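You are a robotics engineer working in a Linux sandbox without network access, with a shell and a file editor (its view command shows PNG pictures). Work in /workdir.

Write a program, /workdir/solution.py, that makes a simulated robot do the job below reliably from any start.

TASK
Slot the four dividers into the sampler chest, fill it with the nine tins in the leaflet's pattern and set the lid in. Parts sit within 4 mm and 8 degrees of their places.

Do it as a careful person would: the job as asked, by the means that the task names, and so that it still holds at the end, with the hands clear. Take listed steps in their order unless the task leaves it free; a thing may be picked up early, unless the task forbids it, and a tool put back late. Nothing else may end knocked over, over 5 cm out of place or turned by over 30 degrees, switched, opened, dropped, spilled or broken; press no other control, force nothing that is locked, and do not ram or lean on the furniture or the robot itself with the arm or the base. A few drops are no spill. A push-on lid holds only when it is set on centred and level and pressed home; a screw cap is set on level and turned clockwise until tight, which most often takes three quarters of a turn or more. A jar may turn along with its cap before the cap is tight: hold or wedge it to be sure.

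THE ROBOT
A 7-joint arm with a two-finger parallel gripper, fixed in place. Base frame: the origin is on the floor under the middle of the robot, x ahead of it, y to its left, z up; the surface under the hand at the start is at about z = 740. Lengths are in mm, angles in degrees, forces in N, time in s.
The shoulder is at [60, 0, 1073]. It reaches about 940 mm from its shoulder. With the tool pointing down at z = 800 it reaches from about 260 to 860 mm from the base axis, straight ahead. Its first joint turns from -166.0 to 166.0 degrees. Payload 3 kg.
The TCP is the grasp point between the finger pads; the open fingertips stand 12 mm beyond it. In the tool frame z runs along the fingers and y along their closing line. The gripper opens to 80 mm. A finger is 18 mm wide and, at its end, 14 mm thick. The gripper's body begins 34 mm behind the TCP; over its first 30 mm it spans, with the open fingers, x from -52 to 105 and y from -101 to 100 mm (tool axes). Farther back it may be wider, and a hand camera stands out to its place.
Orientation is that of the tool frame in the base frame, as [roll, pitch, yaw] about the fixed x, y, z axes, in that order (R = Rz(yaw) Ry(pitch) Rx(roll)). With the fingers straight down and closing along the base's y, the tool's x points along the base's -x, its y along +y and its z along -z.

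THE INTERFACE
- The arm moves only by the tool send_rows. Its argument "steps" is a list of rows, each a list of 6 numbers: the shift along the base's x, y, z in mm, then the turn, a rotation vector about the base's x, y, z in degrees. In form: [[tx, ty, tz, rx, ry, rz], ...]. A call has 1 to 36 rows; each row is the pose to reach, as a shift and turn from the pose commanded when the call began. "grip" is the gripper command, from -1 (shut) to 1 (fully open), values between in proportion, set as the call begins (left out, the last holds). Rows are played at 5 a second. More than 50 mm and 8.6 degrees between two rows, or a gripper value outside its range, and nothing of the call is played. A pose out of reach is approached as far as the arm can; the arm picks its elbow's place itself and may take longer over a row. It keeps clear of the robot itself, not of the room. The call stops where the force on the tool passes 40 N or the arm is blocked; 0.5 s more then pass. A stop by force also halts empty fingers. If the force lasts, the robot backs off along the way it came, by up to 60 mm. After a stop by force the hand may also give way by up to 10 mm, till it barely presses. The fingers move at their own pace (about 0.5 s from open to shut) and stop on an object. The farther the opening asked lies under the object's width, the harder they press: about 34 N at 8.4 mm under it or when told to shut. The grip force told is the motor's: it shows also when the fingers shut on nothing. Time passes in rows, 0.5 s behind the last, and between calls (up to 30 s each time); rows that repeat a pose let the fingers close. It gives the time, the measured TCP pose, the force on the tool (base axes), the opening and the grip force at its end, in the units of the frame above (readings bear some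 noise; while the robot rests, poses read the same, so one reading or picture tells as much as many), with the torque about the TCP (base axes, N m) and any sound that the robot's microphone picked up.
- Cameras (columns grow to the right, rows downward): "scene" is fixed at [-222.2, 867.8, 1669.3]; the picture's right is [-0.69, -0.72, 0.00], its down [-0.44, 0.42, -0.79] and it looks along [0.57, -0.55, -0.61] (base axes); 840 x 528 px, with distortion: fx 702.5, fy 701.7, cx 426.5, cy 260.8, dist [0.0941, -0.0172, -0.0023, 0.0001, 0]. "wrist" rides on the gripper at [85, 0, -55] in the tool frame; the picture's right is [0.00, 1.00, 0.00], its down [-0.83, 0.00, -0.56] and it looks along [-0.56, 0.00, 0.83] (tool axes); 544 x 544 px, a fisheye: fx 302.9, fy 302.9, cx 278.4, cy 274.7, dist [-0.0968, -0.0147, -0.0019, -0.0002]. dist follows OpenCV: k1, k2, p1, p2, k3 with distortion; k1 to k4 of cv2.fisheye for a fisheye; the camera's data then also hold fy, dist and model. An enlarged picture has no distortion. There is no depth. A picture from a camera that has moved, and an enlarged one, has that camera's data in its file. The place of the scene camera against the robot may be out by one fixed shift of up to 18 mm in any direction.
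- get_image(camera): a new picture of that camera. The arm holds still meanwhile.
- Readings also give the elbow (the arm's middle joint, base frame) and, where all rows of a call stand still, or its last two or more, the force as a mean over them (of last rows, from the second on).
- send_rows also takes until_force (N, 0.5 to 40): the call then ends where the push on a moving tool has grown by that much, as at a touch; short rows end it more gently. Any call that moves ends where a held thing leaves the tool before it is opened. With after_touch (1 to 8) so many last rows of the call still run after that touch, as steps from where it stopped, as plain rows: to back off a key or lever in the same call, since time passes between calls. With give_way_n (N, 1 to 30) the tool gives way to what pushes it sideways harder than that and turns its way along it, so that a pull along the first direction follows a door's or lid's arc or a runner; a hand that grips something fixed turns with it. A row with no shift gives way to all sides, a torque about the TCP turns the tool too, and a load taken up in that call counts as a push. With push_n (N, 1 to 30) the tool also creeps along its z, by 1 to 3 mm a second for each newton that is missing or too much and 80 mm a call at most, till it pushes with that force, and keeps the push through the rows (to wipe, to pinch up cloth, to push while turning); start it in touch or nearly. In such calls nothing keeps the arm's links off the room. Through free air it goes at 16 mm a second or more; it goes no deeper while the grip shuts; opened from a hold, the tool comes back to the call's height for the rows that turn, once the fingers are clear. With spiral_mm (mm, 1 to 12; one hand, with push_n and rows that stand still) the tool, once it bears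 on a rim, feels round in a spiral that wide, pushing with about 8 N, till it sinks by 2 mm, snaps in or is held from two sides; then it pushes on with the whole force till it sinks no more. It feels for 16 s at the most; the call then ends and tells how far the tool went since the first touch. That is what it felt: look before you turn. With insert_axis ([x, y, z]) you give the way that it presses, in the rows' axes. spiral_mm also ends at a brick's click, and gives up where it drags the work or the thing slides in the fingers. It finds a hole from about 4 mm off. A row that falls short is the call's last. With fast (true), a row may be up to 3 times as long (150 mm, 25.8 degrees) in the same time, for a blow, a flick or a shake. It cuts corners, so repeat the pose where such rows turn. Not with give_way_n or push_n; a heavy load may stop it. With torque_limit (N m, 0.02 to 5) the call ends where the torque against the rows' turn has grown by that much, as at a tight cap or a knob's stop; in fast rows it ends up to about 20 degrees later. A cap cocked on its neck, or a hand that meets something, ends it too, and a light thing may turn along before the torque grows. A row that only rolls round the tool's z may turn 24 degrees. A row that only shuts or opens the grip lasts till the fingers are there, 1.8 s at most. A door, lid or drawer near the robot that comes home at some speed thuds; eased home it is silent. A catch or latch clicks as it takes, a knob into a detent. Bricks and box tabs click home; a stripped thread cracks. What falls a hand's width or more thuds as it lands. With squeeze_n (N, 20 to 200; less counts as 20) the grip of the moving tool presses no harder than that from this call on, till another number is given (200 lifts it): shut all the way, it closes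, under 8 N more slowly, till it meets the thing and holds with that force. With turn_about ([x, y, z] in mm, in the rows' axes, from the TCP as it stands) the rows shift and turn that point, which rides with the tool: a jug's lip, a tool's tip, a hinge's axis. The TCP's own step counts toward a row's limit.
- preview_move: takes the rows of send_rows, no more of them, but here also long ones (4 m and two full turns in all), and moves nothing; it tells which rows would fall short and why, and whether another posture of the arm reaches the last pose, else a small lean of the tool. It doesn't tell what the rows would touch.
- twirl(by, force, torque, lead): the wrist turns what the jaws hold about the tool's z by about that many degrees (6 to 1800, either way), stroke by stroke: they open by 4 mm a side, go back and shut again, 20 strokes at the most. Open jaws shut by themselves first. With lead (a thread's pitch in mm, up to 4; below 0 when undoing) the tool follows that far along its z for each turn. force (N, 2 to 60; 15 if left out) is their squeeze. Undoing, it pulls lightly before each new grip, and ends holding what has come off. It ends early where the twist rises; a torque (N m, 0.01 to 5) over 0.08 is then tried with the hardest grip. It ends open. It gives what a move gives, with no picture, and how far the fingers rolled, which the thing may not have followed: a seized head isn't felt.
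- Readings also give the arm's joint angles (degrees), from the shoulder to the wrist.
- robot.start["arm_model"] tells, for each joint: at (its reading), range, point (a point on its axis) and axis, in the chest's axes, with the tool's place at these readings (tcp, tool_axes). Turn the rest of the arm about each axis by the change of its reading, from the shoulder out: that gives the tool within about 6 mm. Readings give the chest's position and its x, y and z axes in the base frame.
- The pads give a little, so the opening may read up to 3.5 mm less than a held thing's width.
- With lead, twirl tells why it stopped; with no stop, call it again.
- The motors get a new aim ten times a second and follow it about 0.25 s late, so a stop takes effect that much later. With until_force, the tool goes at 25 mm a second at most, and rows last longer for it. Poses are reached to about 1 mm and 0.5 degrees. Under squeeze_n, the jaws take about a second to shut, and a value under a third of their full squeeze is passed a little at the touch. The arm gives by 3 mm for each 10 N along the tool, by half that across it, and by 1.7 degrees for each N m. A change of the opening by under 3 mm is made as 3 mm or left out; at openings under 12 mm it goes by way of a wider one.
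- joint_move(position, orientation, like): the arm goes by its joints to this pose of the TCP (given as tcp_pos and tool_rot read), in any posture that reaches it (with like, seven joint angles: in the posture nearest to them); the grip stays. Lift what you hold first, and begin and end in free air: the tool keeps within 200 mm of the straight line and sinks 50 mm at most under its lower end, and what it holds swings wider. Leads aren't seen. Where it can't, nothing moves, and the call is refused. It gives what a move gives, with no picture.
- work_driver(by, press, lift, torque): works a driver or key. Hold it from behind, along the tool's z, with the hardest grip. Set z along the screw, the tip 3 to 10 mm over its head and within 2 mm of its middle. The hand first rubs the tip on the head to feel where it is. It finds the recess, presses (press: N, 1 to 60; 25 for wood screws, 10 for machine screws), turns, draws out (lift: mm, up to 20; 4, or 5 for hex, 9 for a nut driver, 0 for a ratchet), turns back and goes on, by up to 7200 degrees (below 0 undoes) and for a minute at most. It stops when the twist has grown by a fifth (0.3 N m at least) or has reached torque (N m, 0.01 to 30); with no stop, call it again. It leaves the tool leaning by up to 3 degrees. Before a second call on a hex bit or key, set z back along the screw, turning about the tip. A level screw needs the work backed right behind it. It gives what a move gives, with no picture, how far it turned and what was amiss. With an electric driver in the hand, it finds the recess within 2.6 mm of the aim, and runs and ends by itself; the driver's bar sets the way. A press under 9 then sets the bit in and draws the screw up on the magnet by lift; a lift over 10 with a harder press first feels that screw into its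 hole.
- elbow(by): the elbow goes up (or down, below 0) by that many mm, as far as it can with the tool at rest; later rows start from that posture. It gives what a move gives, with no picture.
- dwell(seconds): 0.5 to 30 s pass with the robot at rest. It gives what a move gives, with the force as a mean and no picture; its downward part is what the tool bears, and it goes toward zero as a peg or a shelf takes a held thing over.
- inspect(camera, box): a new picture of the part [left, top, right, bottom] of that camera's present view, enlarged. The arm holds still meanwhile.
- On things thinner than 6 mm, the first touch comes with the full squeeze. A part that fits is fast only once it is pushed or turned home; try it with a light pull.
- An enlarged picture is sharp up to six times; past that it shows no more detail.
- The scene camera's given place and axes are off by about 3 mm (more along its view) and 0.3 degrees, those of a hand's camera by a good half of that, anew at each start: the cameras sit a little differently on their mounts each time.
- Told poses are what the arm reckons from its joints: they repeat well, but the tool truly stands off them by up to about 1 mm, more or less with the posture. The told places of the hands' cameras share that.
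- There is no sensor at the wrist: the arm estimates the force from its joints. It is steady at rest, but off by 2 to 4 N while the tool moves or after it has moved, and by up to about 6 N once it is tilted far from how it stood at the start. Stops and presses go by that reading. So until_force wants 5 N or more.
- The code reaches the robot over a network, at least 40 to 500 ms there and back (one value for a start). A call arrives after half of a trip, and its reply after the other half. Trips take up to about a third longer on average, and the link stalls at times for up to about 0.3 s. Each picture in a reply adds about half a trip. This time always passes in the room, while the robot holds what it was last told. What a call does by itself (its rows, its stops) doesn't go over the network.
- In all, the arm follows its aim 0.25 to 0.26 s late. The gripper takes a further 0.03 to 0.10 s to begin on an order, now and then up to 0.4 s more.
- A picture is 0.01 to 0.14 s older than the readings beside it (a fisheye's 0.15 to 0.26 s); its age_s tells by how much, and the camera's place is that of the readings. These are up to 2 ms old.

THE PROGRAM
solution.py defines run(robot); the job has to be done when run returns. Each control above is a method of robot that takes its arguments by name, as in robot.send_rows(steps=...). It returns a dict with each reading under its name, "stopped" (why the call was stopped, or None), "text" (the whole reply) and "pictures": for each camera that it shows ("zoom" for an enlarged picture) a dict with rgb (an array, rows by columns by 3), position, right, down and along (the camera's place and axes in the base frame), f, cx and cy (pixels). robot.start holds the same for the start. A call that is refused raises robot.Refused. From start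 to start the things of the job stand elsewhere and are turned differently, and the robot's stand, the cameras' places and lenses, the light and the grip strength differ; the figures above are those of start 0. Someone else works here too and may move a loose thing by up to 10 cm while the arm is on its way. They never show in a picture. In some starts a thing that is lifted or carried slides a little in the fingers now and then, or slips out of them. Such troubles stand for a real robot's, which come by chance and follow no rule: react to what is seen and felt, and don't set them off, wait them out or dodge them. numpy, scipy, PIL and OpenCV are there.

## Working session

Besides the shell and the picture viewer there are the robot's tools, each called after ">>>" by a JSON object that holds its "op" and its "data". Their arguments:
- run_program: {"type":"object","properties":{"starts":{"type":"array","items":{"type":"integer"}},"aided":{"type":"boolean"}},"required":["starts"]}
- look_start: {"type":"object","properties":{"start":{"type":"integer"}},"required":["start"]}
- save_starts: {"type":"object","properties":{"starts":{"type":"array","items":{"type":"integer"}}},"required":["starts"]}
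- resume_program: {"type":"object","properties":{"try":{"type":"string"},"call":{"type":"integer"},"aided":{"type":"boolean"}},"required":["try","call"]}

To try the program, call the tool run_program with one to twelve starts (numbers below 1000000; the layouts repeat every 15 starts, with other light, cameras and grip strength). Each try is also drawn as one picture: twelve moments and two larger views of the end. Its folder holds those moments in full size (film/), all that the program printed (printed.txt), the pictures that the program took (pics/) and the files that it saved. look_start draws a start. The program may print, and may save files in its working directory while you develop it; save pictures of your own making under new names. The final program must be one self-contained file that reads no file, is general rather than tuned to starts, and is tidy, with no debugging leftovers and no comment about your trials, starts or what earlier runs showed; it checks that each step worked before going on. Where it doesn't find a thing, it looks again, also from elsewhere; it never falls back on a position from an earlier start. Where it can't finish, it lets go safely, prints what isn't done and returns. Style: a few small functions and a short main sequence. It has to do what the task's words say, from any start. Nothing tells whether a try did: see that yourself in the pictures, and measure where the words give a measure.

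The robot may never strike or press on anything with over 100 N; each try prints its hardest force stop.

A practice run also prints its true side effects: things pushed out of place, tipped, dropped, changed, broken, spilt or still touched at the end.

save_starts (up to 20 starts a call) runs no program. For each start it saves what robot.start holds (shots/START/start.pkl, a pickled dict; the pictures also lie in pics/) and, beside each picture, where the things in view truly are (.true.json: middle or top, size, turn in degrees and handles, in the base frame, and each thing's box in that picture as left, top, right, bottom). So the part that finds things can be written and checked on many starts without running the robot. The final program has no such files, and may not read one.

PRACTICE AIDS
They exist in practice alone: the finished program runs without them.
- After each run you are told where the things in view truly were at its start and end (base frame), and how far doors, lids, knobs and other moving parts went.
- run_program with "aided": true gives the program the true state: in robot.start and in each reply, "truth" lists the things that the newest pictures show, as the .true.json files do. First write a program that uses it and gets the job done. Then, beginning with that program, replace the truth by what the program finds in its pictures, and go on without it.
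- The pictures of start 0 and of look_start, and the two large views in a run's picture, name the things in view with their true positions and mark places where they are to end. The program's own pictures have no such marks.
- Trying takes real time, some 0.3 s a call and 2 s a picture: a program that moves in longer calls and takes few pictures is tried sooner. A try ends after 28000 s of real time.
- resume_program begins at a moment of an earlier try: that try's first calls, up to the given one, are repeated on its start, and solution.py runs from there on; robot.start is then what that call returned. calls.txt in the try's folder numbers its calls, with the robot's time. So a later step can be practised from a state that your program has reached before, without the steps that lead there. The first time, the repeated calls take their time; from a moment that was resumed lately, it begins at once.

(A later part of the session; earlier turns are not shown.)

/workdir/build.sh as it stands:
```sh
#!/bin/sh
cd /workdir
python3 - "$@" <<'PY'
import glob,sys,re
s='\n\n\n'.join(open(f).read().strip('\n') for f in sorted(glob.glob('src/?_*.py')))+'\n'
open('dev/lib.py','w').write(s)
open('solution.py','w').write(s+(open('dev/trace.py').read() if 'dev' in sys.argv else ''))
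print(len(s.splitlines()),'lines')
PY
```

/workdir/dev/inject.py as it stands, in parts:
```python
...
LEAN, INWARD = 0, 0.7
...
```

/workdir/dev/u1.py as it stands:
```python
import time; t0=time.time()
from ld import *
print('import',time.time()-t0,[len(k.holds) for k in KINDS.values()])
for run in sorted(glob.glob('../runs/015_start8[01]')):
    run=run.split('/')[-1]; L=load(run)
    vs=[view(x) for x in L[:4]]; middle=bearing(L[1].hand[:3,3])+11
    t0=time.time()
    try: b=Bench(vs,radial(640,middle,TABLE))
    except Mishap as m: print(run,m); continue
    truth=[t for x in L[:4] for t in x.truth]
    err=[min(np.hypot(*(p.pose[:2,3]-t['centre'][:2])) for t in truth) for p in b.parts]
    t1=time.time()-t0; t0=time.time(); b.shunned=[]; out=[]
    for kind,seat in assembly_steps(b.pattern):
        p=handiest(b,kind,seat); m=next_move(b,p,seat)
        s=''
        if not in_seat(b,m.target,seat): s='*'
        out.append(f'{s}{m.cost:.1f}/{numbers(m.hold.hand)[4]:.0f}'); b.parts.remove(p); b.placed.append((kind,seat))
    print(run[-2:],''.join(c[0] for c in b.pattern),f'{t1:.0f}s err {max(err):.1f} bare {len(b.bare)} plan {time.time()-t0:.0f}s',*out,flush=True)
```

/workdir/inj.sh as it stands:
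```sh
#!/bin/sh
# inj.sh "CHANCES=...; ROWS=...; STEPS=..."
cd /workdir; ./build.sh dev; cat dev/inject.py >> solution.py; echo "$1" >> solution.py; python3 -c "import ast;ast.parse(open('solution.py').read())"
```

```bash
cd /workdir; cat src/e_steps.py
```

```text
# ---------------------------------------------------------------- planning a move

AIR, REGRIP, RUN_UP = TABLE + CHEST[2] + 20, 8, 6


@dataclass
class Move:
    """Takes a part to a target. The hand comes to it at entry, so far open.

    With no hold the shut fingers shove the part along a way: pressed on it, or else from behind.
    """
    cost: float
    hold: Hold = None
    entry: np.ndarray = None
    opening: float = None
    target: np.ndarray = None
    way: np.ndarray = None
    pressed: bool = False


@functools.cache
def approaches(width):
    """The ways to come to a hold, the plainest first: their cost, spare opening and skew.

    Closing askew turns the part; a leaning divider can also be raised about its foot.
    """
    def askew(turn, axis):
        return [(2 + turn / 10, 18 + turn / 2, pose(**{axis: side * turn})) for side in (1, -1)]

    ways = [(0, 18, pose()), (2, 8, pose())] + askew(15, "yaw")
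    if width < 10:
        ways += [(2 + turn / 20, 2 * turn, pose(z=-LONG[2], roll=side * turn) @ pose(z=LONG[2]))
                 for turn in (20, 33) for side in (1, -1)]
    return ways if width > 50 else ways + askew(15, "roll") + askew(30, "yaw") + askew(30, "roll")


def hand_cost(hand, width, opening, obstacles):
    """How awkward a pose of the hand is for taking or leaving a part; infinite where it can't be."""
    if hand[2, 2] < 0.5 or (effort := max(strain(hand), strain(shifted(hand, z=80)))) > 1:
        return np.inf
    twist, body = polar(hand)[3], clearance(hand, BODY_BOXES, obstacles)
    if body < 4 or not TWISTS[0] - 12 < twist < TWISTS[1] + 12:
        return np.inf
    below = obstacles[gaps(hand, finger_boxes(opening), obstacles) < 55, None] - np.outer((0, 16, 32, 48), (0, 0, 1))
    fingers = clearance(shifted(hand, z=4), finger_boxes(width, (opening - width) / 2), below.reshape(-1, 3))
    return 2 * effort ** 2 + 2 / fingers + 12 / body + abs(twist) / 400 if fingers > 2 else np.inf


def shunning(hand, shunned):
    """The cost of coming to a part much as a grip did that failed."""
    return sum(5 * np.exp(-np.hypot(*apart(hand, T)) / 20) for T in shunned)


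def letting_go(kind, target, hold):
    """Where the hand opens: a tin or a divider that is part way in is let go at the chest's rim."""
    hand = target @ hold
    if kind is COVER:
        return hand
    depth = min(lowest(hand, BODY_BOXES) - 3, np.inf if kind in DIVIDERS else lowest(hand, finger_boxes(0)))
    return shifted(hand, z=np.clip(TABLE + CHEST[2] + 2.5 - depth, 0, 38))


def swing(kind, hold, skew):
    """How far the closing fingers move a part's corners when they come to it askew."""
    corners = apply(np.linalg.inv(hold.spot), lattice(*kind.shape[0].T))
    return np.linalg.norm(apply(skew, corners) - corners, axis=1).max()


def best_move(kind, start, goals, obstacles, shunned=()):
    """The cheapest move from the start to a goal (a pose, and what it costs to go on from there)."""
    best, ups = Move(np.inf), np.array([T[2] for T, _ in goals])
    for hold in itertools.takewhile(lambda hold: hold.cost < best.cost, kind.holds):
        grasp = hold.spot @ hold.hand
        ends = list(itertools.compress(goals, ups @ grasp[:, 2] > 0.5))
        if not ends or start[2] @ grasp[:, 2] < 0.2:
            continue
        for cost, margin, skew in approaches(round(hold.width)):
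            entry, opening = start @ hold.spot @ skew @ hold.hand, min(hold.width + margin, 80)
            cost += hold.cost + shunning(entry, shunned)
            if cost + ends[0][1] >= best.cost or swing(kind, hold, skew) > 30:
                continue
            cost += hand_cost(entry, hold.width, opening, obstacles)
            for T, onward in itertools.takewhile(lambda goal: cost + goal[1] < best.cost, ends):
                end = T @ grasp if onward else letting_go(kind, T, grasp)
                total = cost + hand_cost(end, hold.width, hold.width + 10, obstacles) + onward
                if total < best.cost:
                    best = Move(total, hold, entry, opening, T)
            if cost < np.inf:
                break
    return best


def best_presses(part, obstacles):
    """The easiest poses of the shut hand on the low side of a lying divider, each with its cost."""
    low, presses = part.kind.middle + np.clip(part.pose[2, :3] * 20, -1, 1) * [-35, 0, -14], []
    for shift, *turn in itertools.product((0, -32, 32), range(0, 360, 15), (0, 20, -20, 35), (0, 10, -10)):
        spot = apply(part.pose, low + [shift, 0, 0])
        hand = above(pose(*spot, *turn), finger_boxes(0), spot[2] + 1.5)
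        cost = abs(shift) / 16 + abs(turn[2]) / 10 + 3 * (1 - hand[2, 2]) + shunning(hand, part.shunned)
        presses.append((cost + hand_cost(hand, 0, 0, obstacles), hand))
    return sorted(presses, key=lambda press: press[0])[:48]


def drags(part, obstacles):
    """Yields the ways to drag a lying divider over the table: its pose to start from, the way, the hand's poses."""
    middle, presses = apply(part.pose, part.kind.middle), best_presses(part, obstacles)
    flat = pose(*middle[:2], TABLE + 1.5, heading(part.pose), roll=90 * np.sign(part.pose[2, 1]))
    for distance, direction in itertools.product((35, 70, 105, 140, 175), range(0, 360, 15)):
        yield flat @ pose(*-part.kind.middle), distance * pose(yaw=direction)[:3, 0], presses, True


def pushes(part):
    """Yields the ways to push a fallen divider along its length, in the same form."""
    for side in (1, -1):
        rear = apply(part.pose, part.kind.middle - [side * (part.kind.shape[0, 1, 0] + 14 + RUN_UP), 0, 0])
        height = max(rear[2] - 6, lowest(part.pose, part.kind.shape) + 1.3)
        hands = [above(pose(*rear, heading(part.pose) + yaw, pitch, roll), finger_boxes(0), height)
                 for yaw, pitch, roll in itertools.product((90, -90), (0, 20, -20), (0, 15, -15))]
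        hands = [(15 * (1 - hand[2, 2]) + shunning(hand, part.shunned), hand) for hand in hands]
        for distance in (24, 40):
            yield part.pose, side * distance * part.pose[:3, 0], hands, False


def best_shove(bench, part, goals, obstacles, best):
    """A way to shove a fallen divider to where a grip takes it, if one is cheaper than the best move."""
    kind, (steepness, tilt) = part.kind, np.abs(part.pose[2, :2])
    for start, way, hands, pressed in itertools.chain(pushes(part) if steepness < 0.1 < tilt else (),
                                                      drags(part, obstacles) if tilt > 0.5 else ()):
        middle, steps, end = apply(start, kind.middle), np.linspace(0 * way, way, 7), shifted(start, *way)
        plan = obstacles[obstacles[:, 2] > middle[2] + 8] * [1, 1, 0] + [0, 0, middle[2]]
        covered = [(gaps(shifted(start, *step), kind.shape, plan) < 2).sum() for step in steps]
        borne = bench.over_rack([middle, middle + way], -12)
        if (max(covered) > covered[0] + 1 or not bench.on_table(middle + way, 25, (350, 850))
                or (borne[0] and not borne[1] and not pressed)):
            continue
        cost = REGRIP + np.linalg.norm(way) / 40 + covered[-1] / 5 + best_move(kind, end, goals, obstacles).cost
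        cost += lowest(part.pose, kind.shape) - lowest(start, kind.shape)
        way = way if pressed else way * (1 + RUN_UP / np.linalg.norm(way))
        for extra, hand in hands if cost < best.cost else ():
            total = cost + extra + max(hand_cost(shifted(hand, *way * k / 3), 0, 0, obstacles) for k in range(4))
            if total < best.cost:
                best = Move(total, None, hand, 0, end, way, pressed)
    return best


def resting_poses(bench, part):
    """Yields the ways to put a part down between two grips, those nearest to upright first."""
    kind, obstacles = part.kind, bench.obstacles(but=part)

    def laid(frames, yaws, rolls, room):
        turns = [pose(yaw=yaw, roll=roll) @ pose(*-kind.middle) for yaw in yaws for roll in rolls]
        poses = [above(frame @ turn, kind.shape, TABLE) for frame in frames for turn in turns]
        return [T for T in poses if gaps(T, kind.shape, obstacles).min() > room]

    spots, compass = bench.free_spots(part), range(0, 360, 45)
    if kind in DIVIDERS:
        slots = [bench.rack @ T @ pose(yaw=yaw) for _, T in RACK_SLOTS for yaw in (0, 180)]
        yield [T for T in slots if gaps(shifted(T, z=30), kind.shape, obstacles).min() > 10]
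        on_end = pose(0, CHEST[2] / 2, 2.5, roll=-5) @ pose(y=kind.shape[0, 1, 0] - CHEST[2])
        walls = [bench.chest @ side_face(CHEST, quarter) @ pose(x) for quarter in range(4) for x in (0, -35, 35)]
        yield laid([wall @ on_end for wall in walls], (90, -90), (90, -90), 0.5)
        yield laid(spots, compass, (90, -90), 20)
    else:
        yield laid(spots, compass, [0], 20)
        yield laid([spot @ pose(yaw=yaw, roll=90) for spot in spots for yaw in compass], range(0, 360, 90), [0], 20)


def next_move(bench, part, seat, regrips=3):
    """The first of the cheapest series of moves, by way of resting poses, that ends in the seat."""
    goals, obstacles = [(bench.chest @ seat @ pose(yaw=yaw), 0) for yaw in (0, 180)], bench.obstacles(but=part)
    best = best_move(part.kind, part.pose, goals, obstacles, part.shunned)
    for count, poses in enumerate(itertools.islice(resting_poses(bench, part), regrips), 1):
        if best.cost > (count + 0.5) * REGRIP:
            costs = [best_move(part.kind, T, goals, obstacles).cost + REGRIP for T in poses]
            goals = sorted(goals + [goal for goal in zip(poses, costs) if goal[1] < np.inf], key=lambda goal: goal[1])
            best = best_move(part.kind, part.pose, goals, obstacles, part.shunned)
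    return best_shove(bench, part, goals, obstacles, best) if part.kind in DIVIDERS else best


def handiest(bench, kind, seat):
    """The part of a kind to take next: the outermost divider, or the tin that is easiest to get."""
    parts = [part for part in bench.parts if part.kind is kind]
    return parts[0] if kind in DIVIDERS else min(parts, key=lambda part: next_move(bench, part, seat, 0).cost)


# ---------------------------------------------------------------- looking

OVERLOOKS = ((520, -32, 1150, 15), (620, -11, 1150, 0), (520, 11, 1150, 0), (600, 32, 1150, -15),
             (640, 20, 1100, 30), (480, 0, 1120, 0), (640, -24, 1100, -20), (560, -42, 1120, 30))


def survey(arm, camera):
    """Takes stock of the table that the scene camera faces, from further places while something is missing."""
    reach = (TABLE + 30 - camera["position"][2]) / camera["along"][2]
    middle, views = bearing(np.add(camera["position"], np.multiply(camera["along"], reach))), []
    for distance, side, height, twist in OVERLOOKS:
        arm.travel(radial(distance, middle + side, height) @ pose(yaw=twist), np.zeros((0, 3)), grip=1)
        views.append(arm.look())
        if len(views) >= 4:
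            try:
                return Bench(views[-4:], radial(640, middle, TABLE))
            except Mishap as mishap:
                missing = mishap
    raise missing


def hover(arm, bench, hand, **options):
    """Takes the hand to a pose to look from; where that is not easy, higher and nearer to the middle of its reach."""
    obstacles, outward = bench.obstacles(but=arm.load), radial(0, bearing(hand[:3, 3]), 0)[:2, 0]
    hand = hand @ pose(yaw=np.clip(polar(hand)[3], *TWISTS) - polar(hand)[3])
    while (strain(hand) > 0.7 or arm.room(hand, obstacles) < 15) and hand[2, 3] < TABLE + 480:
        hand = shifted(hand, *outward * np.clip(450 - polar(hand)[0], -10, 10), 4)
    arm.travel(hand, obstacles, **options)


def look_round(arm, bench, point, stations, subject=None):
    """Views of a point from stations: the hand's twist, and its offset in its own axes."""
    views = []
    for twist, offset in stations:
        hover(arm, bench, pose(*point[:2], TABLE, bearing(point) + twist) @ pose(*offset), grip=1)
        views.append(arm.look(subject))
    return views


def calibrate(arm, bench):
    """Fits the camera's seat on the hand to views of the chest from four sides."""
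    stations = ((-90, (10, 45, 160)), (0, (45, -35, 200)), (90, (10, -45, 160)), (180, (45, 35, 200)))
    for _ in range(3):
        views = look_round(arm, bench, bench.chest[:3, 3], stations)
        chest = match(views, CHEST_BAND, bench.chest, 120, 120, 2, range(-30, 31, 2))[0]
        bench.chest, share = fit(views, CHEST_RIM, chest, (5, 5, 0, 3, 0, 0), (8, 5, 3, 1.5, 1),
                                 mount_give=(2, 2, 2, 0.1, 0.1, 0.1))
        if share > 0.65 and near(views[0].mount, np.eye(4), 12, 1):
            arm.mount = views[0].mount
            return
    raise Mishap("the views of the chest do not agree")


def track_chest(arm, bench, yaw):
    """Measures the chest's pose from over it, and again if it stands well off where it did."""
    for height in (160, 175, 190, 205):
        hover(arm, bench, pose(*apply(bench.chest, (0, 0, height)), yaw) @ pose(30))
        view, before = arm.look(), bench.chest
        if arm.load and arm.load.kind is not COVER:
            view.hide(apply(arm.held(), spread(*arm.load.kind.shape[0] + [[-3], [3]], 25)))
        chest, score = match([view], CHEST_BAND, before, 120, 120, 1.5, range(-40, 41, 2))
        chest, share = fit([view], CHEST_RIM, chest, (3, 3, 1, 2, 0, 0), (3, 2, 1))
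        chest[2, 3] = TABLE
        if score > 0.2:
            bench.chest = blend(before, chest, 0.5) if near(chest, before, 1.5, 1) else chest
            if share > 0.5 and near(chest, before, 20, 10):
                return
    raise Mishap("the chest is not where it stood")


def locate(arm, bench, part, yaw):
    """Measures the pose of an upright part from close over it; a divider from between its ends."""
    kind, top = part.kind, part.kind.top
    station = pose(*part.pose[:2, 3], max(AIR + 20, part.pose[2, 3] + kind.height + 40), yaw)
    hover(arm, bench, station @ pose(22 if kind in DIVIDERS else 0), grip=1)
    view = arm.look(apply(part.pose, spread(*kind.shape[0] + [(-20, -20, 0), (20, 20, 0)], 50)))
    window, yaws = ((25, 25), range(-90, 90, 3)) if kind in TINS.values() else ((25, 15), range(-12, 13))
    T, score = match([view], top, part.pose, *window, 0.5, yaws)
    if kind in DIVIDERS and score > 0.25:
        T, score = match([view], ends_of(top), T, 25, 0.3, 0.5)
    T, share = fit([view], top, T, (2, 2, 1, 3, 0, 0), (2, 1.5))
    if score < 0.25 or share < 0.4:
        raise Mishap("it is not where it stood")
    part.pose = np.r_[T[:2], part.pose[2:]]


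def settled(bench, kind, T):
    """A measured pose, set level and on the table, the rack or the chest's floor where it nearly is.

    A divider that sits askew in a slot counts as upright: gripped askew, it would lift the rack with it.
    """
    middle, axis, levels = apply(T, kind.middle), T[:3, np.abs(T[2, :3]).argmax()], [0]
    if bench.over_rack(middle):
        levels = [RACK_FLOOR, RACK[2]]
    elif gaps(bench.chest, extent((*CHEST[:2], FAR))[None], middle) == 0:
        levels = [CHEST_FLOOR]
    level = min(TABLE + np.array(levels), key=lambda level: abs(lowest(T, kind.shape) - level))
    if abs(axis[2]) > np.cos(np.radians(12 if level == TABLE + RACK_FLOOR else 5)):
        T = pivoted(Rotation.from_rotvec([np.cross(axis * np.sign(axis[2]), (0, 0, 1))]), middle, middle)[0] @ T
    return above(T, kind.shape, level) if abs(lowest(T, kind.shape) - level) < 4 else T


def likely_poses(bench, part, seat):
    """Where a lost part may well be: where it was left, in its seat, or back where it came from."""
    slots = [bench.rack @ T @ pose(roll=tilt) for _, T in RACK_SLOTS for tilt in (-4, 4)]
    return [part.pose, bench.chest @ seat] + (slots if part.kind in DIVIDERS else [part.origin])


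def find_again(arm, bench, part, seat):
    """Looks round the place where a part was lost, then from higher up and further afield."""
    kind, point = part.kind, apply(part.pose, part.kind.middle)
    withdraw(arm, TABLE + 190)
    for height, radius, turn in ((220, 170, 0), (290, 240, -15), (350, 330, 10)):
        stations = [(twist + turn, (-40, 0, height)) for twist in (-75, 10, 95, 175)]
        views = look_round(arm, bench, point, stations)
        bench.refresh(views)
        standing = [match(views, kind.top, pose(*point[:2], TABLE + z), radius, radius, 1.5, range(0, 180, 3))[0]
                    for z in (0, CHEST[2] - 2)]
        search = Search(views, kind, bench)
        T, share, credit = search.best_of(search.guesses(point, radius) + standing + likely_poses(bench, part, seat))
        if share > 0.08 and credit > 0.02:
            subject = apply(T, spread(*kind.shape[0] + [[-20], [20]], 60))
            views = look_round(arm, bench, apply(T, kind.middle), stations[::-1], subject)
            T, share, credit = Search(views, kind, bench, search.table).result([T])
            if share > 0.38 and credit > 0.02:
                part.pose, part.lost = settled(bench, kind, T), False
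                return
    raise Mishap("it is not to be found")


def check_hold(arm):
    """Looks at a tin or the lid in the fingers. The lid's hold is measured; what has slid far is gripped anew, once."""
    part, held = arm.load, arm.held()
    view = arm.look(apply(held, spread(*part.kind.shape[0] + [[-6], [6]], 80)))
    give, reaches = ((3, 0.3, 3, 5, 4, 1), (8, 4, 2, 2)) if part.kind is COVER else ((1, 0.5, 1, 0.5, 1, 0.5), (3, 3))
    T, share = fit([view], part.kind.model, held, give, reaches, about=arm.hand)
    if share < 0.42 and not part.slid:
        part.slid = True
        raise Mishap("it has slid in the fingers")
    if share > 0.42 and part.kind is COVER:
        arm.hold = between(T, arm.hand)


# ---------------------------------------------------------------- handling

def backed_off(hand):
    """The hand, drawn back from a grip by the most upward way between the pads."""
    way = np.array([0, 0, 1]) - hand[2, 1] * hand[:3, 1]
    return shifted(hand, *25 * way / np.linalg.norm(way))


def withdraw(arm, height=AIR):
    """Goes straight up until the hand and its load are over everything."""
    if arm.over(arm.aim, height)[2, 3] > arm.aim[2, 3] + 1:
        arm.slide(arm.over(arm.aim, height))


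def over_part(part):
    """A height at which the hand is clear of a part and of all else."""
    return max(AIR, upper_side(part.pose, part.kind.shape)[:, 2].max() + 10)


def let_go(arm):
    """Opens the fingers a little and takes the hand up off the part."""
    part = arm.load
    arm.unload()
    arm.grip(arm.gap + 11)
    arm.slide(backed_off(arm.aim))
    withdraw(arm, over_part(part))


def pick_up(arm, bench, part, move):
    """Grips a part as the move asks and lifts it."""
    ready = backed_off(move.entry)
    part.shunned.append(move.entry)
    high = above(ready, np.r_[finger_boxes(move.opening), BODY_BOXES], over_part(part))
    arm.travel(high, bench.obstacles(), grip=move.opening / 40 - 1)
    if (abs(move.entry[2, 1]) > 0.05 and arm.feel(ready, 5) > 4) or arm.feel(move.entry, 5) > 4:
        raise Mishap("the hand met something on its way down")
    arm.grip(0)
    gap, width = arm.gap, move.hold.width
    slack = 2 + apart(move.entry, part.pose @ move.hold.spot @ move.hold.hand)[1] / 5
    if not max(width - 4, width / 2) < gap < width + slack:
        arm.grip(move.opening)
        raise Mishap(f"the fingers shut to {gap} mm")
    part.shunned.pop()
    arm.load, arm.hold = part, move.hold.spot @ move.hold.hand @ between(move.entry, arm.hand)
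    withdraw(arm)


def shove(arm, bench, part, move):
    """Drags or pushes a part with shut fingers."""
    part.shunned.append(move.entry)
    arm.travel(above(move.entry, np.r_[finger_boxes(0), BODY_BOXES], over_part(part)), bench.obstacles(), grip=-1)
    depth, slack, control = (6, 14, {"push_n": 8}) if move.pressed else (0, 3, {"until_force": 10})
    if arm.feel(shifted(move.entry, z=-depth)) > slack:
        raise Mishap("the hand met something on its way down")
    arm.slide(shifted(arm.aim, *move.way[:2]), 5, **control)
    if not move.pressed:
        arm.slide(shifted(arm.aim, *-move.way[:2] / 8))
    withdraw(arm)
    part.pose, part.lost = move.target, True


def set_down(arm, bench, target):
    """Puts the load down outside the chest."""
    part, hand = arm.load, target @ arm.hold
    arm.travel(arm.over(hand, AIR), bench.obstacles(but=part))
    if arm.feel(shifted(hand, z=-4)) > 12 and part.kind in DIVIDERS and upright(target):
        arm.probe()
    if arm.hand[2, 3] > hand[2, 3] + (35 if abs(target[2, 1]) > 0.9 else 12):
        raise Mishap("something is in the way of putting it down")
    let_go(arm)
    part.pose, part.lost = target, not upright(target)


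def put_aside(arm, bench):
    """Puts the load down upright or else lying, wherever that is easiest in the hold that it has."""
    obstacles, (standing, *_, lying) = bench.obstacles(but=arm.load), resting_poses(bench, arm.load)
    for poses in (standing, lying):
        costs = [hand_cost(T @ arm.hold, arm.gap, arm.gap + 10, obstacles) for T in poses]
        if min(costs, default=np.inf) < np.inf:
            return set_down(arm, bench, poses[np.argmin(costs)])
    raise Mishap("there is no place to put it down")


def lower_into(arm, bench, seat):
    """Lowers the held part into its seat, feeling for the way where it catches."""
    part, tin = arm.load, arm.load.kind in TINS.values()
    track_chest(arm, bench, heading(bench.chest @ seat @ arm.hold))
    target = bench.chest @ seat
    arm.travel(arm.over(target @ arm.hold, AIR), bench.obstacles(but=part))
    if part.kind not in DIVIDERS:
        check_hold(arm)
    arm.slide(arm.over(target @ arm.hold, AIR - 10))
    end, slack = letting_go(part.kind, target, arm.hold), 1.5 if part.kind is COVER else 3
    arm.feel(end if tin else shifted(end, z=-2), 3)
    for probes_left in (2, 1, 0):
        if arm.hand[2, 3] < end[2, 3] + slack or (tin and arm.held()[2, 3] < TABLE + 50):
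            return
        if probes_left:
            arm.probe()
    withdraw(arm, AIR + 40)
    raise Mishap("it catches on its way in")


def press_home(arm, bench, kind, seat):
    """Presses on a part's top with shut fingers, as upright as they reach, and feels its height."""
    top = pose(*apply(bench.chest @ seat, (0, 0, kind.height)), heading(arm.aim))
    outward = pose(yaw=bearing(top[:3, 3]) - heading(top))
    leaning = (top @ outward @ pose(pitch=-lean) @ outward.T for lean in range(0, 46, 5))
    hand = next((hand for hand in leaning if max(strain(hand), strain(shifted(hand, z=60))) < 0.9), top)
    hand = above(hand @ pose(z=12), finger_boxes(0), top[2, 3])
    arm.travel(arm.over(hand, AIR + 20), bench.obstacles(), grip=-1)
    height = arm.feel(shifted(hand, z=-7), 3) - 7
    withdraw(arm, AIR + 20)
    if not -4.5 < height < 2.5:
        raise Mishap("it does not sit at its height")


def in_seat(bench, T, seat):
    return any(near(T, bench.chest @ seat @ pose(yaw=yaw), 5, 6) for yaw in (0, 180))


def advance(arm, bench, part, seat):
    """Makes the next move with a part; tells whether it is in its seat then."""
    if arm.load:
        put_aside(arm, bench)
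    if part.lost:
        find_again(arm, bench, part, seat)
    if not in_seat(bench, part.pose, seat):
        if upright(part.pose) and (part.kind is not COVER or part.pose[2, 3] < TABLE + 30):
            move = next_move(bench, part, seat, 0)
            locate(arm, bench, part, heading(move.entry) if move.hold else bearing(part.pose[:3, 3]) + 150)
        move = next_move(bench, part, seat)
        if move.cost == np.inf:
            raise Mishap("no grip takes it from where it lies")
        if not move.hold:
            shove(arm, bench, part, move)
            return False
        pick_up(arm, bench, part, move)
        if not in_seat(bench, move.target, seat):
            set_down(arm, bench, move.target)
            return False
        lower_into(arm, bench, between(bench.chest, move.target))
        let_go(arm)
        part.pose = bench.chest @ seat
    press_home(arm, bench, part.kind, seat)
    return True


def install(arm, bench, kind, seat):
    """Brings a part of this kind into a seat, by as many moves as its pose and any mishaps ask for."""
    part = handiest(bench, kind, seat)
    for _ in range(14):
        try:
            if advance(arm, bench, part, seat):
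                bench.parts.remove(part)
                bench.placed.append((kind, seat))
                return
        except Mishap as mishap:
            print(f"{kind.name}: {mishap}")
            part.lost = True
            withdraw(arm)
    raise Mishap(f"the {kind.name} could not be put in")


def stand_clear(arm):
    """Lowers what is still held until it rests, lets it go and takes the hand up."""
    with contextlib.suppress(Mishap):
        if arm.load:
            arm.feel(arm.over(arm.aim, TABLE))
            let_go(arm)
    withdraw(arm, AIR + 60)


def assembly_steps(pattern):
    """The parts in the leaflet's order, each with its seat in the chest's frame."""
    x, y = CELL_PITCH
    steps = [(LONG_DIVIDER, pose(0, side * y / 2, CHEST_FLOOR)) for side in (1, -1)]
    steps += [(SHORT_DIVIDER, pose(side * x / 2, 0, CHEST_FLOOR, 90)) for side in (-1, 1)]
    steps += [(TINS[colour], pose(column * x, row * y, CHEST_FLOOR))
              for colour, (column, row) in zip(pattern, CELLS)]
    return steps + [(COVER, pose(z=CHEST_LEDGE))]


def run(robot):
    arm, steps = Arm(robot), None
    try:
        bench = survey(arm, robot.start["pictures"]["scene"])
        steps = assembly_steps(bench.pattern)
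        calibrate(arm, bench)
        while steps:
            install(arm, bench, *steps[0])
            del steps[0]
        print("The chest is assembled.")
    except (Mishap, robot.Refused) as mishap:
        print(f"Stopped: {mishap}. Not put in:", ", ".join(kind.name for kind, _ in steps or []) or "all parts")
    finally:
        stand_clear(arm)
```

```bash
cd /workdir; cat src/b_vision.py; cat dev/inject.py
```

```text
# ---------------------------------------------------------------- pictures

CAMERA, CAMERA_TILT, FAR = pose(-85, 0, 55), 34.2, 9999


class View:
    """A picture of the hand camera.

    mount corrects the camera's told seat on the hand; depth tells how far each pixel sees freely.
    """

    def __init__(self, picture, hand, mount):
        self.lens, self.mount, self.seat = picture, mount, hand @ CAMERA
        axes = np.array([picture["right"], picture["down"], picture["along"]]).T
        told = pose(*picture["position"])
        told[:3, :3] = Rotation.from_matrix(axes).as_matrix()
        self.optics = between(self.seat, told)
        self.tones = np.log(picture["rgb"].astype(np.float32) + 8)
        self.depth = np.zeros(self.tones.shape[:2], np.float32)
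        self.depth[2:-2, 2:-2] = FAR

    def pixels(self, points):
        q = apply(np.linalg.inv(self.seat @ self.mount @ self.optics), points)
        xy = q[..., :2] / np.maximum(q[..., 2:], 1e-3)
        if self.lens.get("model") == "fisheye":
            r = np.sqrt(xy[..., :1] ** 2 + xy[..., 1:] ** 2 + 1e-12)
            angle = np.arctan(r)
            xy = xy * angle * np.polyval([*self.lens["dist"][::-1], 1], angle ** 2) / r
        return np.clip(xy * self.lens["f"] + [self.lens["cx"] - 0.5, self.lens["cy"] - 0.5], -FAR, FAR)

    def hide(self, points):
        """Marks what lies behind the hull of these points as out of sight."""
        cv2.fillConvexPoly(self.depth, cv2.convexHull(np.int32(self.pixels(points))), 0)

    def cells(self, points):
        column, row = np.moveaxis(np.int32(self.pixels(points)).clip(0, len(self.depth) - 1), -1, 0)
        return row, column

    def distances(self, points):
        """For each pixel, the distance to a solid given as close-set points."""
        points, distances = points[self.sees(points)], np.full_like(self.depth, FAR)
        np.minimum.at(distances, self.cells(points), np.linalg.norm(points - self.seat[:3, 3], axis=1))
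        return ndimage.minimum_filter(distances, int(self.lens["f"] / 100) * 2 + 1)

    def sees(self, points):
        """Which points lie in the picture, inside the lens circle and behind nothing known."""
        local = apply(np.linalg.inv(self.seat @ pose(pitch=-CAMERA_TILT)), points)
        x, y, z = np.moveaxis(local, -1, 0)
        unhidden = np.linalg.norm(local, axis=-1) < self.depth[self.cells(points)]
        return unhidden & (np.hypot(x, y) < -1.7 * z) & (x < -0.85 * z)

    def shows(self, model):
        """Which samples of an edge model are in sight and turned to the camera."""
        sight = self.seat[:3, 3] - model[..., POINT, :]
        front, beyond = ((model[..., face, :] * sight).sum(-1) for face in (FACE, BEYOND))
        return (front > 0.25 * np.linalg.norm(sight, axis=-1)) & (beyond <= 0) & self.sees(model[..., POINT, :])

    def sample(self, points, image=None):
        """Logarithmic RGB, or an image of the same size, at a two-dimensional array of points."""
        image, uv = self.tones if image is None else image, np.float32(self.pixels(points))
        return cv2.remap(image, uv, None, cv2.INTER_LINEAR, borderMode=cv2.BORDER_REPLICATE)


def raster(T, half_x, half_y, step):
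    """A grid of points in the plane of T."""
    x, y = np.meshgrid(np.arange(-half_x, half_x, step), np.arange(-half_y, half_y, step))
    return apply(T, np.stack([x, y, 0 * x], -1))


def table_tone(views):
    """The table's colour, which all other colours are judged against."""
    tones = np.concatenate([view.tones[60:340:3, 100:440:3].reshape(-1, 3) for view in views])
    greenness = tones[:, 1] - (tones[:, 0] + tones[:, 2]) / 2
    return np.median(tones[greenness > np.percentile(greenness, 70)], axis=0)


def has_colour(tones, table, colour):
    """Which logarithmic RGB tones have the named colour, judged against the table's tone."""
    red, green, blue = np.moveaxis(tones - table, -1, 0)
    warm, cool = red - green, blue - green
    return {"red": (warm > 0.62) & (cool > 0.25 - 0.65 * warm),
            "yellow": (warm > 0.15) & (warm < 0.65) & (cool < -0.7),
            "green": (warm < -0.12) & (cool < -0.1),
            "brown": (warm > 0.3) & (cool < 0.02),
            "wood": (warm > 0.2) & (warm < 0.6) & (cool < -0.12) & (cool > -0.65),
            "gold": (warm > 0.15) & (warm < 0.6) & (cool < -0.15) & (green > 0.1),
            "table": (np.abs(warm) < 0.1) & (np.abs(cool) < 0.1),
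            "white": (green > 0.3) & (warm > 0.08) & (cool > -0.05)}[colour]


def columns(views, points, colour, heights):
    """Over a raster: the share of views in which the column of these heights has the colour."""
    table, votes, count = table_tone(views), 0, 0
    for view in views:
        layers = [points + [0, 0, height] for height in heights]
        hits = np.mean([has_colour(view.sample(layer), table, colour) for layer in layers], 0)
        seen = view.sees(layers[0]) & view.sees(layers[-1])
        votes, count = votes + seen * (hits > 0.7), count + seen
    return votes / np.maximum(count, 1)


# ---------------------------------------------------------------- edge models
# A model is an array of edge samples, each of five vectors: its point, the way across the edge,
# the normal of its face, that of the face beyond the edge (which has to be out of sight; zero for
# print), and the tint that falls off across the edge (zero where any change of colour counts).

POINT, ACROSS, FACE, BEYOND, TINT = range(5)
WOOD, PLY, GOLD = (1, 0, 0), (1.5, 0, -1), (1, 0.3, -0.6)
PAINT_TINT = {"red": (1, -1, 0), "green": (-1, 1, 0), "yellow": (1, 0, -1)}
PRINT_TINT = {"red": (0, 1, 0), "green": (1, 0, 0), "yellow": (-0.7, -0.7, 0)}


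def moved(T, model):
    """The model at a pose, or at each of many poses."""
    placed = np.broadcast_to(model, T.shape[:-2] + model.shape).copy()
    placed[..., :TINT, :] = np.einsum("...ij,skj->...ski", T[..., :3, :3], model[:, :TINT], optimize=True)
    placed[..., POINT, :] += T[..., None, :3, 3]
    return placed


def edge_pair(length, width, tint, step=3.0, rim=False):
    """Two edges along x, a width apart; the tint lies between them, or outside if width < 0."""
    return np.array([[(x, side * width / 2, 0), (0, side, 0), (0, 0, 1), (0, side * rim, 0), tint]
                     for side in (-1, 1) for x in np.linspace(-length / 2, length / 2, int(length / step) + 2)])


def outline(length, width, z, tint, step=3.0, rim=False):
    """The four edges of a rectangle at a height, without its corners."""
    sides = edge_pair(max(abs(length) - 10, 1), width, tint, step, rim)
    ends = edge_pair(max(abs(width) - 10, 1), length, tint, step, rim)
    return np.r_[moved(pose(z=z), sides), moved(pose(z=z, yaw=90), ends)]


def ring(radius, tint):
    dash = edge_pair(0, 0.95, tint)[::2]
    return np.concatenate([moved(pose(yaw=turn) @ pose(y=radius), dash) for turn in np.arange(0, 360, 7.5)])


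def side_face(size, quarter):
    """The frame in the middle of a box's side: x along it, y up and z out of it."""
    return pose(yaw=90 * quarter) @ pose(0, -size[1 - quarter % 2] / 2, size[2] / 2, roll=90)


def tin_outline(colour):
    size, paint = (48.4, 38.4, TIN[2]), PAINT_TINT[colour]
    end = outline(*size[:2], 0, paint, 1.5, rim=True)
    sides = [moved(side_face(size, quarter), outline(size[quarter % 2] - 1.5, size[2] - 1, 0, paint, 1.5, rim=True))
             for quarter in range(4)]
    return np.concatenate([moved(pose(z=size[2]), end), moved(pose(roll=180), end)] + sides)


def tin_marks(colour):
    """The rings printed on a tin's top and wide sides, and the seam of its cap."""
    ink, sides = PRINT_TINT[colour], [side_face(TIN, quarter) @ pose(z=-0.3) for quarter in range(4)]
    return np.concatenate([moved(pose(z=TIN[2]), ring(14.72, ink))]
                          + [moved(side @ pose(y=-6.8), ring(14.1, ink)) for side in sides[::2]]
                          + [moved(side @ pose(y=14), edge_pair(26, 1.3, ink, 1)) for side in sides])


def divider_outline(size):
    side = outline(size[0], size[2], 0, PLY, rim=True)
    return np.concatenate([moved(side_face(size, quarter), side) for quarter in (0, 2)])


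def divider_marks(size, notch_x, notch_y):
    """A divider's four narrow faces, and the notches in its sides."""
    top = np.r_[edge_pair(size[0] - 10, size[1], WOOD), moved(pose(yaw=90), edge_pair(1, size[0], PLY, 0.2))]
    foot, end = (edge_pair(length - 10, size[1], PLY, rim=True) for length in size[::2])
    notch = moved(pose(yaw=90), edge_pair(18, -3.6, WOOD, 1))
    return np.concatenate([moved(pose(z=size[2]), top), moved(pose(roll=180), foot)]
                          + [moved(side_face(size, quarter) @ pose(yaw=90), end) for quarter in (1, 3)]
                          + [moved(side_face(size, quarter) @ pose(x, notch_y), notch)
                             for quarter in (0, 2) for x in (-notch_x, notch_x)])


def ends_of(model):
    """The few samples that tell where a long, thin model lies along its x."""
    return model[np.abs(model[:, ACROSS, 0]) > 0.5]


CHEST_RIM = outline(*CHEST, WOOD, rim=True)
CHEST_BAND = np.r_[CHEST_RIM, outline(10 - CHEST[0], 10 - CHEST[1], CHEST[2], WOOD)]
RACK_RIM = outline(*RACK, (1, -1, 0), rim=True)
LID_FRAME = np.r_[outline(170.3, 140.3, LID[2], GOLD), outline(-160.6, -130.6, LID[2], GOLD)]
SHEET_FACE = pose(roll=90 - SHEET_LEAN) @ pose(y=SHEET[1] / 2)
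SHEET_BORDER = moved(SHEET_FACE, outline(*SHEET, 0, (0.4, 0.2, 0.4), step=6))


# ---------------------------------------------------------------- matching and fitting

def slope_field(views, points, tint):
    """Direction of the tint's fall over a raster as complex numbers, averaged over the views."""
    total, count = 0, 1e-3
    for view in views:
        tone = cv2.GaussianBlur(view.sample(points) @ np.float32(tint), (0, 0), 0.8)
        dy, dx = np.gradient(-tone)
        seen = ndimage.binary_erosion(view.sees(points), iterations=2)
        total = total + seen * (dx + 1j * dy) / (np.hypot(dx, dy) + 0.03)
        count = count + seen
    return total / np.maximum(count, 1)


def match(views, model, T, half_x, half_y, step, yaws=(0,)):
    """Searches the plane of T for a flat model; gives the best pose and its score (0 to 1)."""
    size = np.linalg.norm(model[:, POINT, :2], axis=1).max() + 2 * step
    points = raster(T @ pose(z=model[0, POINT, 2]), half_x + size, half_y + size, step)
    shape = [fft.next_fast_len(n) for n in points.shape[:2]]
    tints, kinds = np.unique(model[:, TINT], axis=0, return_inverse=True)
    fields = fft.fft2(np.complex64([slope_field(views, points, tint) for tint in tints]), shape)
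    rim, best = int(size / step), (-1.0, T)
    for yaw in yaws:
        turned = moved(pose(yaw=yaw), model)
        cells = np.round(turned[:, POINT, 1::-1] / step).astype(int)
        kernels = np.zeros_like(fields)
        np.add.at(kernels, (kinds.ravel(), *cells.T), turned[:, ACROSS] @ [1, 1j, 0])
        scores = fft.ifft2((fields * fft.fft2(kernels).conj()).sum(0)).real / len(model)
        scores = scores[rim:points.shape[0] - rim, rim:points.shape[1] - rim]
        row, column = np.unravel_index(scores.argmax(), scores.shape)
        if scores[row, column] > best[0]:
            x, y = apply(np.linalg.inv(T), points[row + rim, column + rim])[:2]
            best = float(scores[row, column]), T @ pose(x, y, 0, yaw)
    return best[1], best[0]


def fall(change, tints):
    """How much of a change of colour is a fall of the tints."""
    return np.where(tints.any(-1), -(change * tints).sum(-1), np.linalg.norm(change, axis=-1))


def find_edges(view, model, reach):
    """Looks across each edge sample; gives the offsets and strengths of the edges there."""
    offsets = np.linspace(-reach, reach, 41)
    points = model[:, None, POINT] + offsets[:, None] * model[:, None, ACROSS]
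    pixel = np.linalg.norm(np.diff(view.pixels(points[:, 19:21]), axis=1), axis=-1)
    blur = np.clip(0.9 / (np.median(pixel) + 1e-9), 1, 5)
    change = ndimage.gaussian_filter1d(view.sample(points), blur, 1, order=1, mode="nearest")
    slopes = fall(change, model[:, None, TINT])
    peak = (slopes * (1 - 0.3 * (offsets / reach) ** 2)).argmax(1).clip(1, 39)
    before, at, after = (slopes[np.arange(len(model)), peak + k] for k in (-1, 0, 1))
    fine = np.clip((after - before) / (4 * at - 2 * before - 2 * after + 1e-9), -1, 1)
    return offsets[peak] + fine * reach / 20, np.where((peak > 1) & (peak < 39), at * blur * 2.5, 0)


def edge_errors(view, model, T, reach):
    """Finds the model's edges; gives a function of the pose that tells how far off they lie."""
    placed = moved(T, model)
    shown = view.shows(placed)
    offset, strength = find_edges(view, placed, reach)
    found = shown & (strength > 0.04)
    across, along = placed[found, ACROSS], np.cross(placed[found, ACROSS], placed[found, FACE])
    point = placed[found, POINT] + offset[found, None] * across
    uv = view.pixels(point)
    normal = (view.pixels(point + 0.1 * along) - uv) @ [[0, 1], [-1, 0]]
    normal /= np.abs(((view.pixels(point + 0.1 * across) - uv) * normal).sum(1))[:, None] * 10 + 1e-9
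    return lambda P: ((view.pixels(apply(P, model[found, POINT])) - uv) * normal).sum(1), shown.sum()


def fit(views, model, T, give, reaches, about=None, mount_give=(0,) * 6):
    """Fits a pose to the edges in the views; gives it and the share of the edges that agree.

    give is how far each of the six pose numbers may plausibly be off, in the frame about.
    With mount_give the camera's seat on the hand is fitted as well.
    """
    about = T if about is None else about
    local, mount = between(about, T), views[0].mount
    scale = np.r_[give, mount_give]

    def posed(x):
        for view in views:
            view.mount = mount @ pose(*(x * scale)[6:])
        return about @ pose(*(x * scale)[:6]) @ local

    x, free = np.zeros(12), np.eye(12)[scale > 0]
    for reach in reaches:
        measures, shown = zip(*(edge_errors(view, model, posed(x), reach) for view in views))

        def errors(x):
            P = posed(x)
            return np.concatenate([measure(P) for measure in measures]) / reach

        for _ in range(4):
            error = errors(x)
            slopes = np.array([errors(x + 0.01 * step) - error for step in free]) / 0.01
            weighted = slopes / (1 + (5 * error) ** 2)
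            x -= np.linalg.solve(weighted @ slopes.T + np.eye(len(free)), weighted @ error + free @ x) @ free
    agreeing = (np.abs(errors(x)) < 1 / 3).sum()
    return posed(x), agreeing / max(sum(shown), 40)


# ======== injected drops (development only)
_RNG, _DROP, _DONE = [None], [None], set()
_play = Arm.play
def _play2(s, poses, **o):
    if s.load and _DROP[0] is not None and 'until_force' not in o:
        if _DROP[0] < len(poses):
            k, _DROP[0] = _DROP[0], None
            if k: _play(s, poses[:k], **o)
            _p('INJECT', _show(s.held()))
            part = s.load; s.load = None
            _play(s, poses[k:k + 2], grip=min((s.gap + 5) / 40 - 1, 1))
            _play(s, [s.aim], grip=-1)
            s.load = part
            return _play(s, poses[k + 2:k + 3] or [s.aim])
        _DROP[0] -= len(poses)
    return _play(s, poses, **o)
Arm.play = _play2
_pick = pick_up
def pick_up(arm, bench, part, move):
    _DROP[0] = None
    if id(part) not in _DONE and _RNG[0].random() < CHANCES[part.kind.name.split()[-1]]:
        _DONE.add(id(part)); _DROP[0] = int(_RNG[0].integers(*ROWS))
    return _pick(arm, bench, part, move)
_steps = assembly_steps
def assembly_steps(p): return [s for k, s in enumerate(_steps(p)) if k in STEPS]
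_run0 = run
def run(robot):
    _RNG[0] = np.random.default_rng(int(abs(robot.start["pictures"]["scene"]["position"][0]) * 10))
    _run0(robot)
OFFSET = 0
_lower, _track, _OFF = lower_into, track_chest, [None]
def lower_into(arm, bench, seat):
    a = _RNG[0].uniform(0, 6.28); _OFF[0] = pose(OFFSET * np.cos(a), OFFSET * np.sin(a))
    return _lower(arm, bench, seat)
def track_chest(arm, bench, yaw):
    _track(arm, bench, yaw)
    if _OFF[0] is not None and OFFSET:
        _p('INJECT offset', _OFF[0][:2, 3]); bench.chest = bench.chest @ _OFF[0]; _OFF[0] = None
NEAR = 0
_install, _handiest, _NEXT = install, handiest, [None]
def handiest(bench, kind, seat):
    p, _NEXT[0] = _NEXT[0], None
    return p or _handiest(bench, kind, seat)
def install(arm, bench, kind, seat):
    if kind in TINS.values() and _RNG[0].random() < NEAR:
        R = _RNG[0]; part = _handiest(bench, kind, seat); obstacles = bench.obstacles(but=part)
        spots = [radial(R.uniform(285, 345), R.uniform(0, 110), TABLE) @ pose(yaw=R.uniform(0, 180)) for _ in range(400)]
        spots = [T for T in spots if bench.on_table(T[:3, 3], 15, (0, 900)) and gaps(T, kind.shape, obstacles).min() > 25]
        spots.sort(key=lambda T: polar(T)[0])
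        _p('INJECT near', len(spots))
        try:
            if spots:
                locate(arm, bench, part, heading(next_move(bench, part, seat, 0).entry))
                move = best_move(kind, part.pose, [(T, 1) for T in spots[:3]], obstacles)
                if move.hold:
                    _pick(arm, bench, part, move); set_down(arm, bench, move.target)
                    _p('INJECT put at', _show(move.target), polar(move.target)[0])
                    out = radial(0, bearing(move.target[:3, 3]) + R.uniform(-50, 50), 0)[:2, 0]
                    part.pose = shifted(part.pose, *out * R.uniform(40, 95)); _NEXT[0] = part
        except Mishap as m:
            _p('INJECT failed', m); part.lost = True; _NEXT[0] = part
    return _install(arm, bench, kind, seat)
LEAN, INWARD = 0, 0.7
_pick2, _LEANED = pick_up, set()
def pick_up(arm, bench, part, move):
    R = _RNG[0]
    if part.kind in DIVIDERS and id(part) not in _LEANED and R.random() < LEAN:
        _LEANED.add(id(part))
        arm.travel(shifted(move.entry, z=55), bench.obstacles(), grip=move.opening / 40 - 1); arm.feel(move.entry, 5); arm.grip(0)
        hold = between(part.pose, arm.aim); side = 1 if R.random() < INWARD else -1
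        arm.slide(shifted(arm.aim, z=17))
        T = shifted(part.pose, z=15.5) @ pose(0, side * R.uniform(1.7, 4) * np.sign(part.pose[:3, 1] @ bench.rack[:3, 1]), 0, roll=side * 14 * np.sign(part.pose[:3, 1] @ bench.rack[:3, 1]))
        arm.slide(T @ hold); _p('INJECT lean', side)
        arm.grip(30); arm.slide(shifted(arm.aim, z=50), 25); part.pose = T
        raise Mishap('staged lean')
    _LEANED.add(id(part))
    return _pick2(arm, bench, part, move)
```

```bash
cd /workdir; python3 - <<'E'
s=open('dev/inject.py').read()
s=s.replace("side * R.uniform(1.7, 4) *","side * R.uniform(*FOOT) *").replace("roll=side * 14 *","roll=side * TILT *").replace("LEAN, INWARD = 0, 0.7","LEAN, INWARD, FOOT, TILT = 0, 0.7, (1.7, 4), 14")
open('dev/inject.py','w').write(s)
E
sed -n 1,60p dev/ln.py; grep 'INJECT\|staged' runs/030_start155/trace.txt | head; grep -n 'find_again\|-> long' runs/028_start155/trace.txt | head -20; cat runs/028_start155/printed.txt | head -30
```

```text
from ld import *
def lean(b,k,inward=1):
    T=b.rack@RACK_SLOTS[k][1]; return above(T@pose(0,1.65*inward,0,roll=55*inward),RACK_SLOTS[k][0].shape,TABLE+20.3)
def say(m):
    if m.cost==np.inf: return 'NONE'
    if not m.hold: return f'{"DRAG" if m.pressed else "PUSH"}{np.linalg.norm(m.way):.0f} {m.cost:.0f}'
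    return f'GRIP w{m.hold.width:.0f} o{m.opening:.0f} {m.cost:.0f} x{m.hold.spot[0,3]:.0f} e{numbers(m.entry)[4:].round()} z{m.target[2,3]:.0f}'
if __name__=='__main__':
  for run in sys.argv[1:]:
    L=load(run)
    for k in range(3):
        b=Bench([view(x) for x in L[:4]],radial(640,bearing(L[1].hand[:3,3])+11,TABLE)) if k==0 else b
        steps=assembly_steps(b.pattern); p=b.parts[0]; p.pose=lean(b,k); t0=time.time(); out=[]
        for _ in range(2):
            m=next_move(b,p,steps[k][1]); out.append(say(m))
            if m.hold or m.cost==np.inf: break
            p.pose=m.target
        print(run,k,' -> '.join(out),f'{time.time()-t0:.0f}s',flush=True); b.parts.remove(p); b.placed.append(steps[k])
INJECT lean 1
INJECT lean 1
INJECT lean 1
INJECT lean 1
62:    -> long divider[198.26 565.65 748.   -32.83   0.     0.  ]
73:find_again long divider[210.41 564.06 832.9  -36.63  -0.2    0.3 ] [497.03 427.46 745.    26.33   0.     0.  ] [200.54 566.8  748.   -33.18   0.     0.  ] [210.41 564.06 832.9  -36.63  -0.2    0.3 ]
121:    -> long divider[194.68 569.92 763.23 147.08  -0.01 -55.04]
127:find_again long divider[298.65 601.03 741.5  147.09   0.   -90.  ] [497.03 427.46 745.    26.33   0.     0.  ] [200.54 566.8  748.   -33.18   0.     0.  ] [298.65 601.03 741.5  147.09   0.   -90.  ]
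176:    -> long divider[271.47 590.38 761.57 144.72  -0.37 -62.8 ]
183:find_again long divider[271.47 590.38 761.57 144.72  -0.37 -62.8 ] [496.98 427.43 745.    26.49   0.     0.  ] [200.54 566.8  748.   -33.18   0.     0.  ] [271.47 590.38 761.57 144.72  -0.37 -62.8 ]
232:    -> long divider[271.45 589.98 762.01 -34.92  -0.06  55.75]
238:find_again long divider[304.34 611.18 741.5  -34.97   0.    90.  ] [497.02 427.45 745.    26.61   0.     0.  ] [200.54 566.8  748.   -33.18   0.     0.  ] [304.34 611.18 741.5  -34.97   0.    90.  ]
287:    -> long divider[278.27 594.38 761.48 143.58  -0.8  -62.39]
294:find_again long divider[278.27 594.38 761.48 143.58  -0.8  -62.39] [496.57 427.22 745.    26.38   0.     0.  ] [200.54 566.8  748.   -33.18   0.     0.  ] [278.27 594.38 761.48 143.58  -0.8  -62.39]
343:    -> long divider[278.33 593.74 761.85 144.32  -0.02 -55.77]
349:find_again long divider[305.71 622.14 741.5  144.34   0.   -90.  ] [496.92 427.39 745.    26.6    0.     0.  ] [200.54 566.8  748.   -33.18   0.     0.  ] [305.71 622.14 741.5  144.34   0.   -90.  ]
397:    -> long divider[284.28 601.74 762.05 -35.69   0.09  55.59]
403:find_again long divider[311.69 630.18 741.5  -35.62   0.    90.  ] [497.31 427.58 745.    26.53   0.     0.  ] [200.54 566.8  748.   -33.18   0.     0.  ] [311.69 630.18 741.5  -35.62   0.    90.  ]
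451:    -> long divider[288.5  606.3  762.03 -35.76   0.11  55.73]
457:find_again long divider[315.9  634.71 741.5  -35.67   0.    90.  ] [497.08 427.46 745.    26.51   0.     0.  ] [200.54 566.8  748.   -33.18   0.     0.  ] [315.9  634.71 741.5  -35.67   0.    90.  ]
505:    -> long divider[295.62 612.07 761.5  -36.26   0.27  62.4 ]
512:find_again long divider[295.62 612.07 761.5  -36.26   0.27  62.4 ] [497.12 427.48 745.    26.35   0.     0.  ] [200.54 566.8  748.   -33.18   0.     0.  ] [295.62 612.07 761.5  -36.26   0.27  62.4 ]
560:    -> long divider[295.73 611.26 761.81 143.6   -0.27 -56.24]
566:find_again long divider[328.66 632.28 741.5  143.82   0.   -90.  ] [497.48 427.65 745.    26.14   0.     0.  ] [200.54 566.8  748.   -33.18   0.     0.  ] [328.66 632.28 741.5  143.82   0.   -90.  ]
long divider: it left the fingers
long divider: the hand met something on its way down
long divider: the hand met something on its way down
long divider: the hand met something on its way down
long divider: the fingers shut to 34.5 mm
long divider: the hand met something on its way down
long divider: the hand met something on its way down
long divider: the hand met something on its way down
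Stopped: the long divider could not be put in. Not put in: long divider, long divider, short divider, short divider, yellow tin, yellow tin, yellow tin, lid
```

```bash
cd /workdir; sed -i 's/arm.grip(30); arm.slide(shifted(arm.aim, z=50), 25); part.pose = T/arm.grip(16); arm.slide(arm.aim @ pose(z=30), 10); arm.slide(shifted(arm.aim, z=30), 25); part.pose = T/' dev/inject.py; ./inj.sh "CHANCES=dict(divider=0,tin=0,lid=0); ROWS=(5,12); STEPS=(0,1,2,3); LEAN=0.6; INWARD=0.85; FOOT=(5,9); TILT=22"; cd dev; python3 u1.py | tail -3
```

```text
1430 lines
import 1.023972749710083 [1592, 1596, 2448, 2448, 2448, 220]
80 yrgryrgry 4s err 5.0 bare 3231 plan 1s 2.2/0 2.2/0 2.3/0 1.9/0 1.4/0 1.2/0 0.9/0 1.2/0 0.8/0 1.1/0 2.2/12 1.6/0 1.5/0 1.6/12
81 yrgryrgry 3s err 3.1 bare 2338 plan 2s 2.3/0 2.3/0 2.4/0 2.1/0 1.1/0 1.1/0 1.2/0 0.9/0 1.2/0 1.1/0 1.3/0 1.4/0 9.9/45 3.1/30
```

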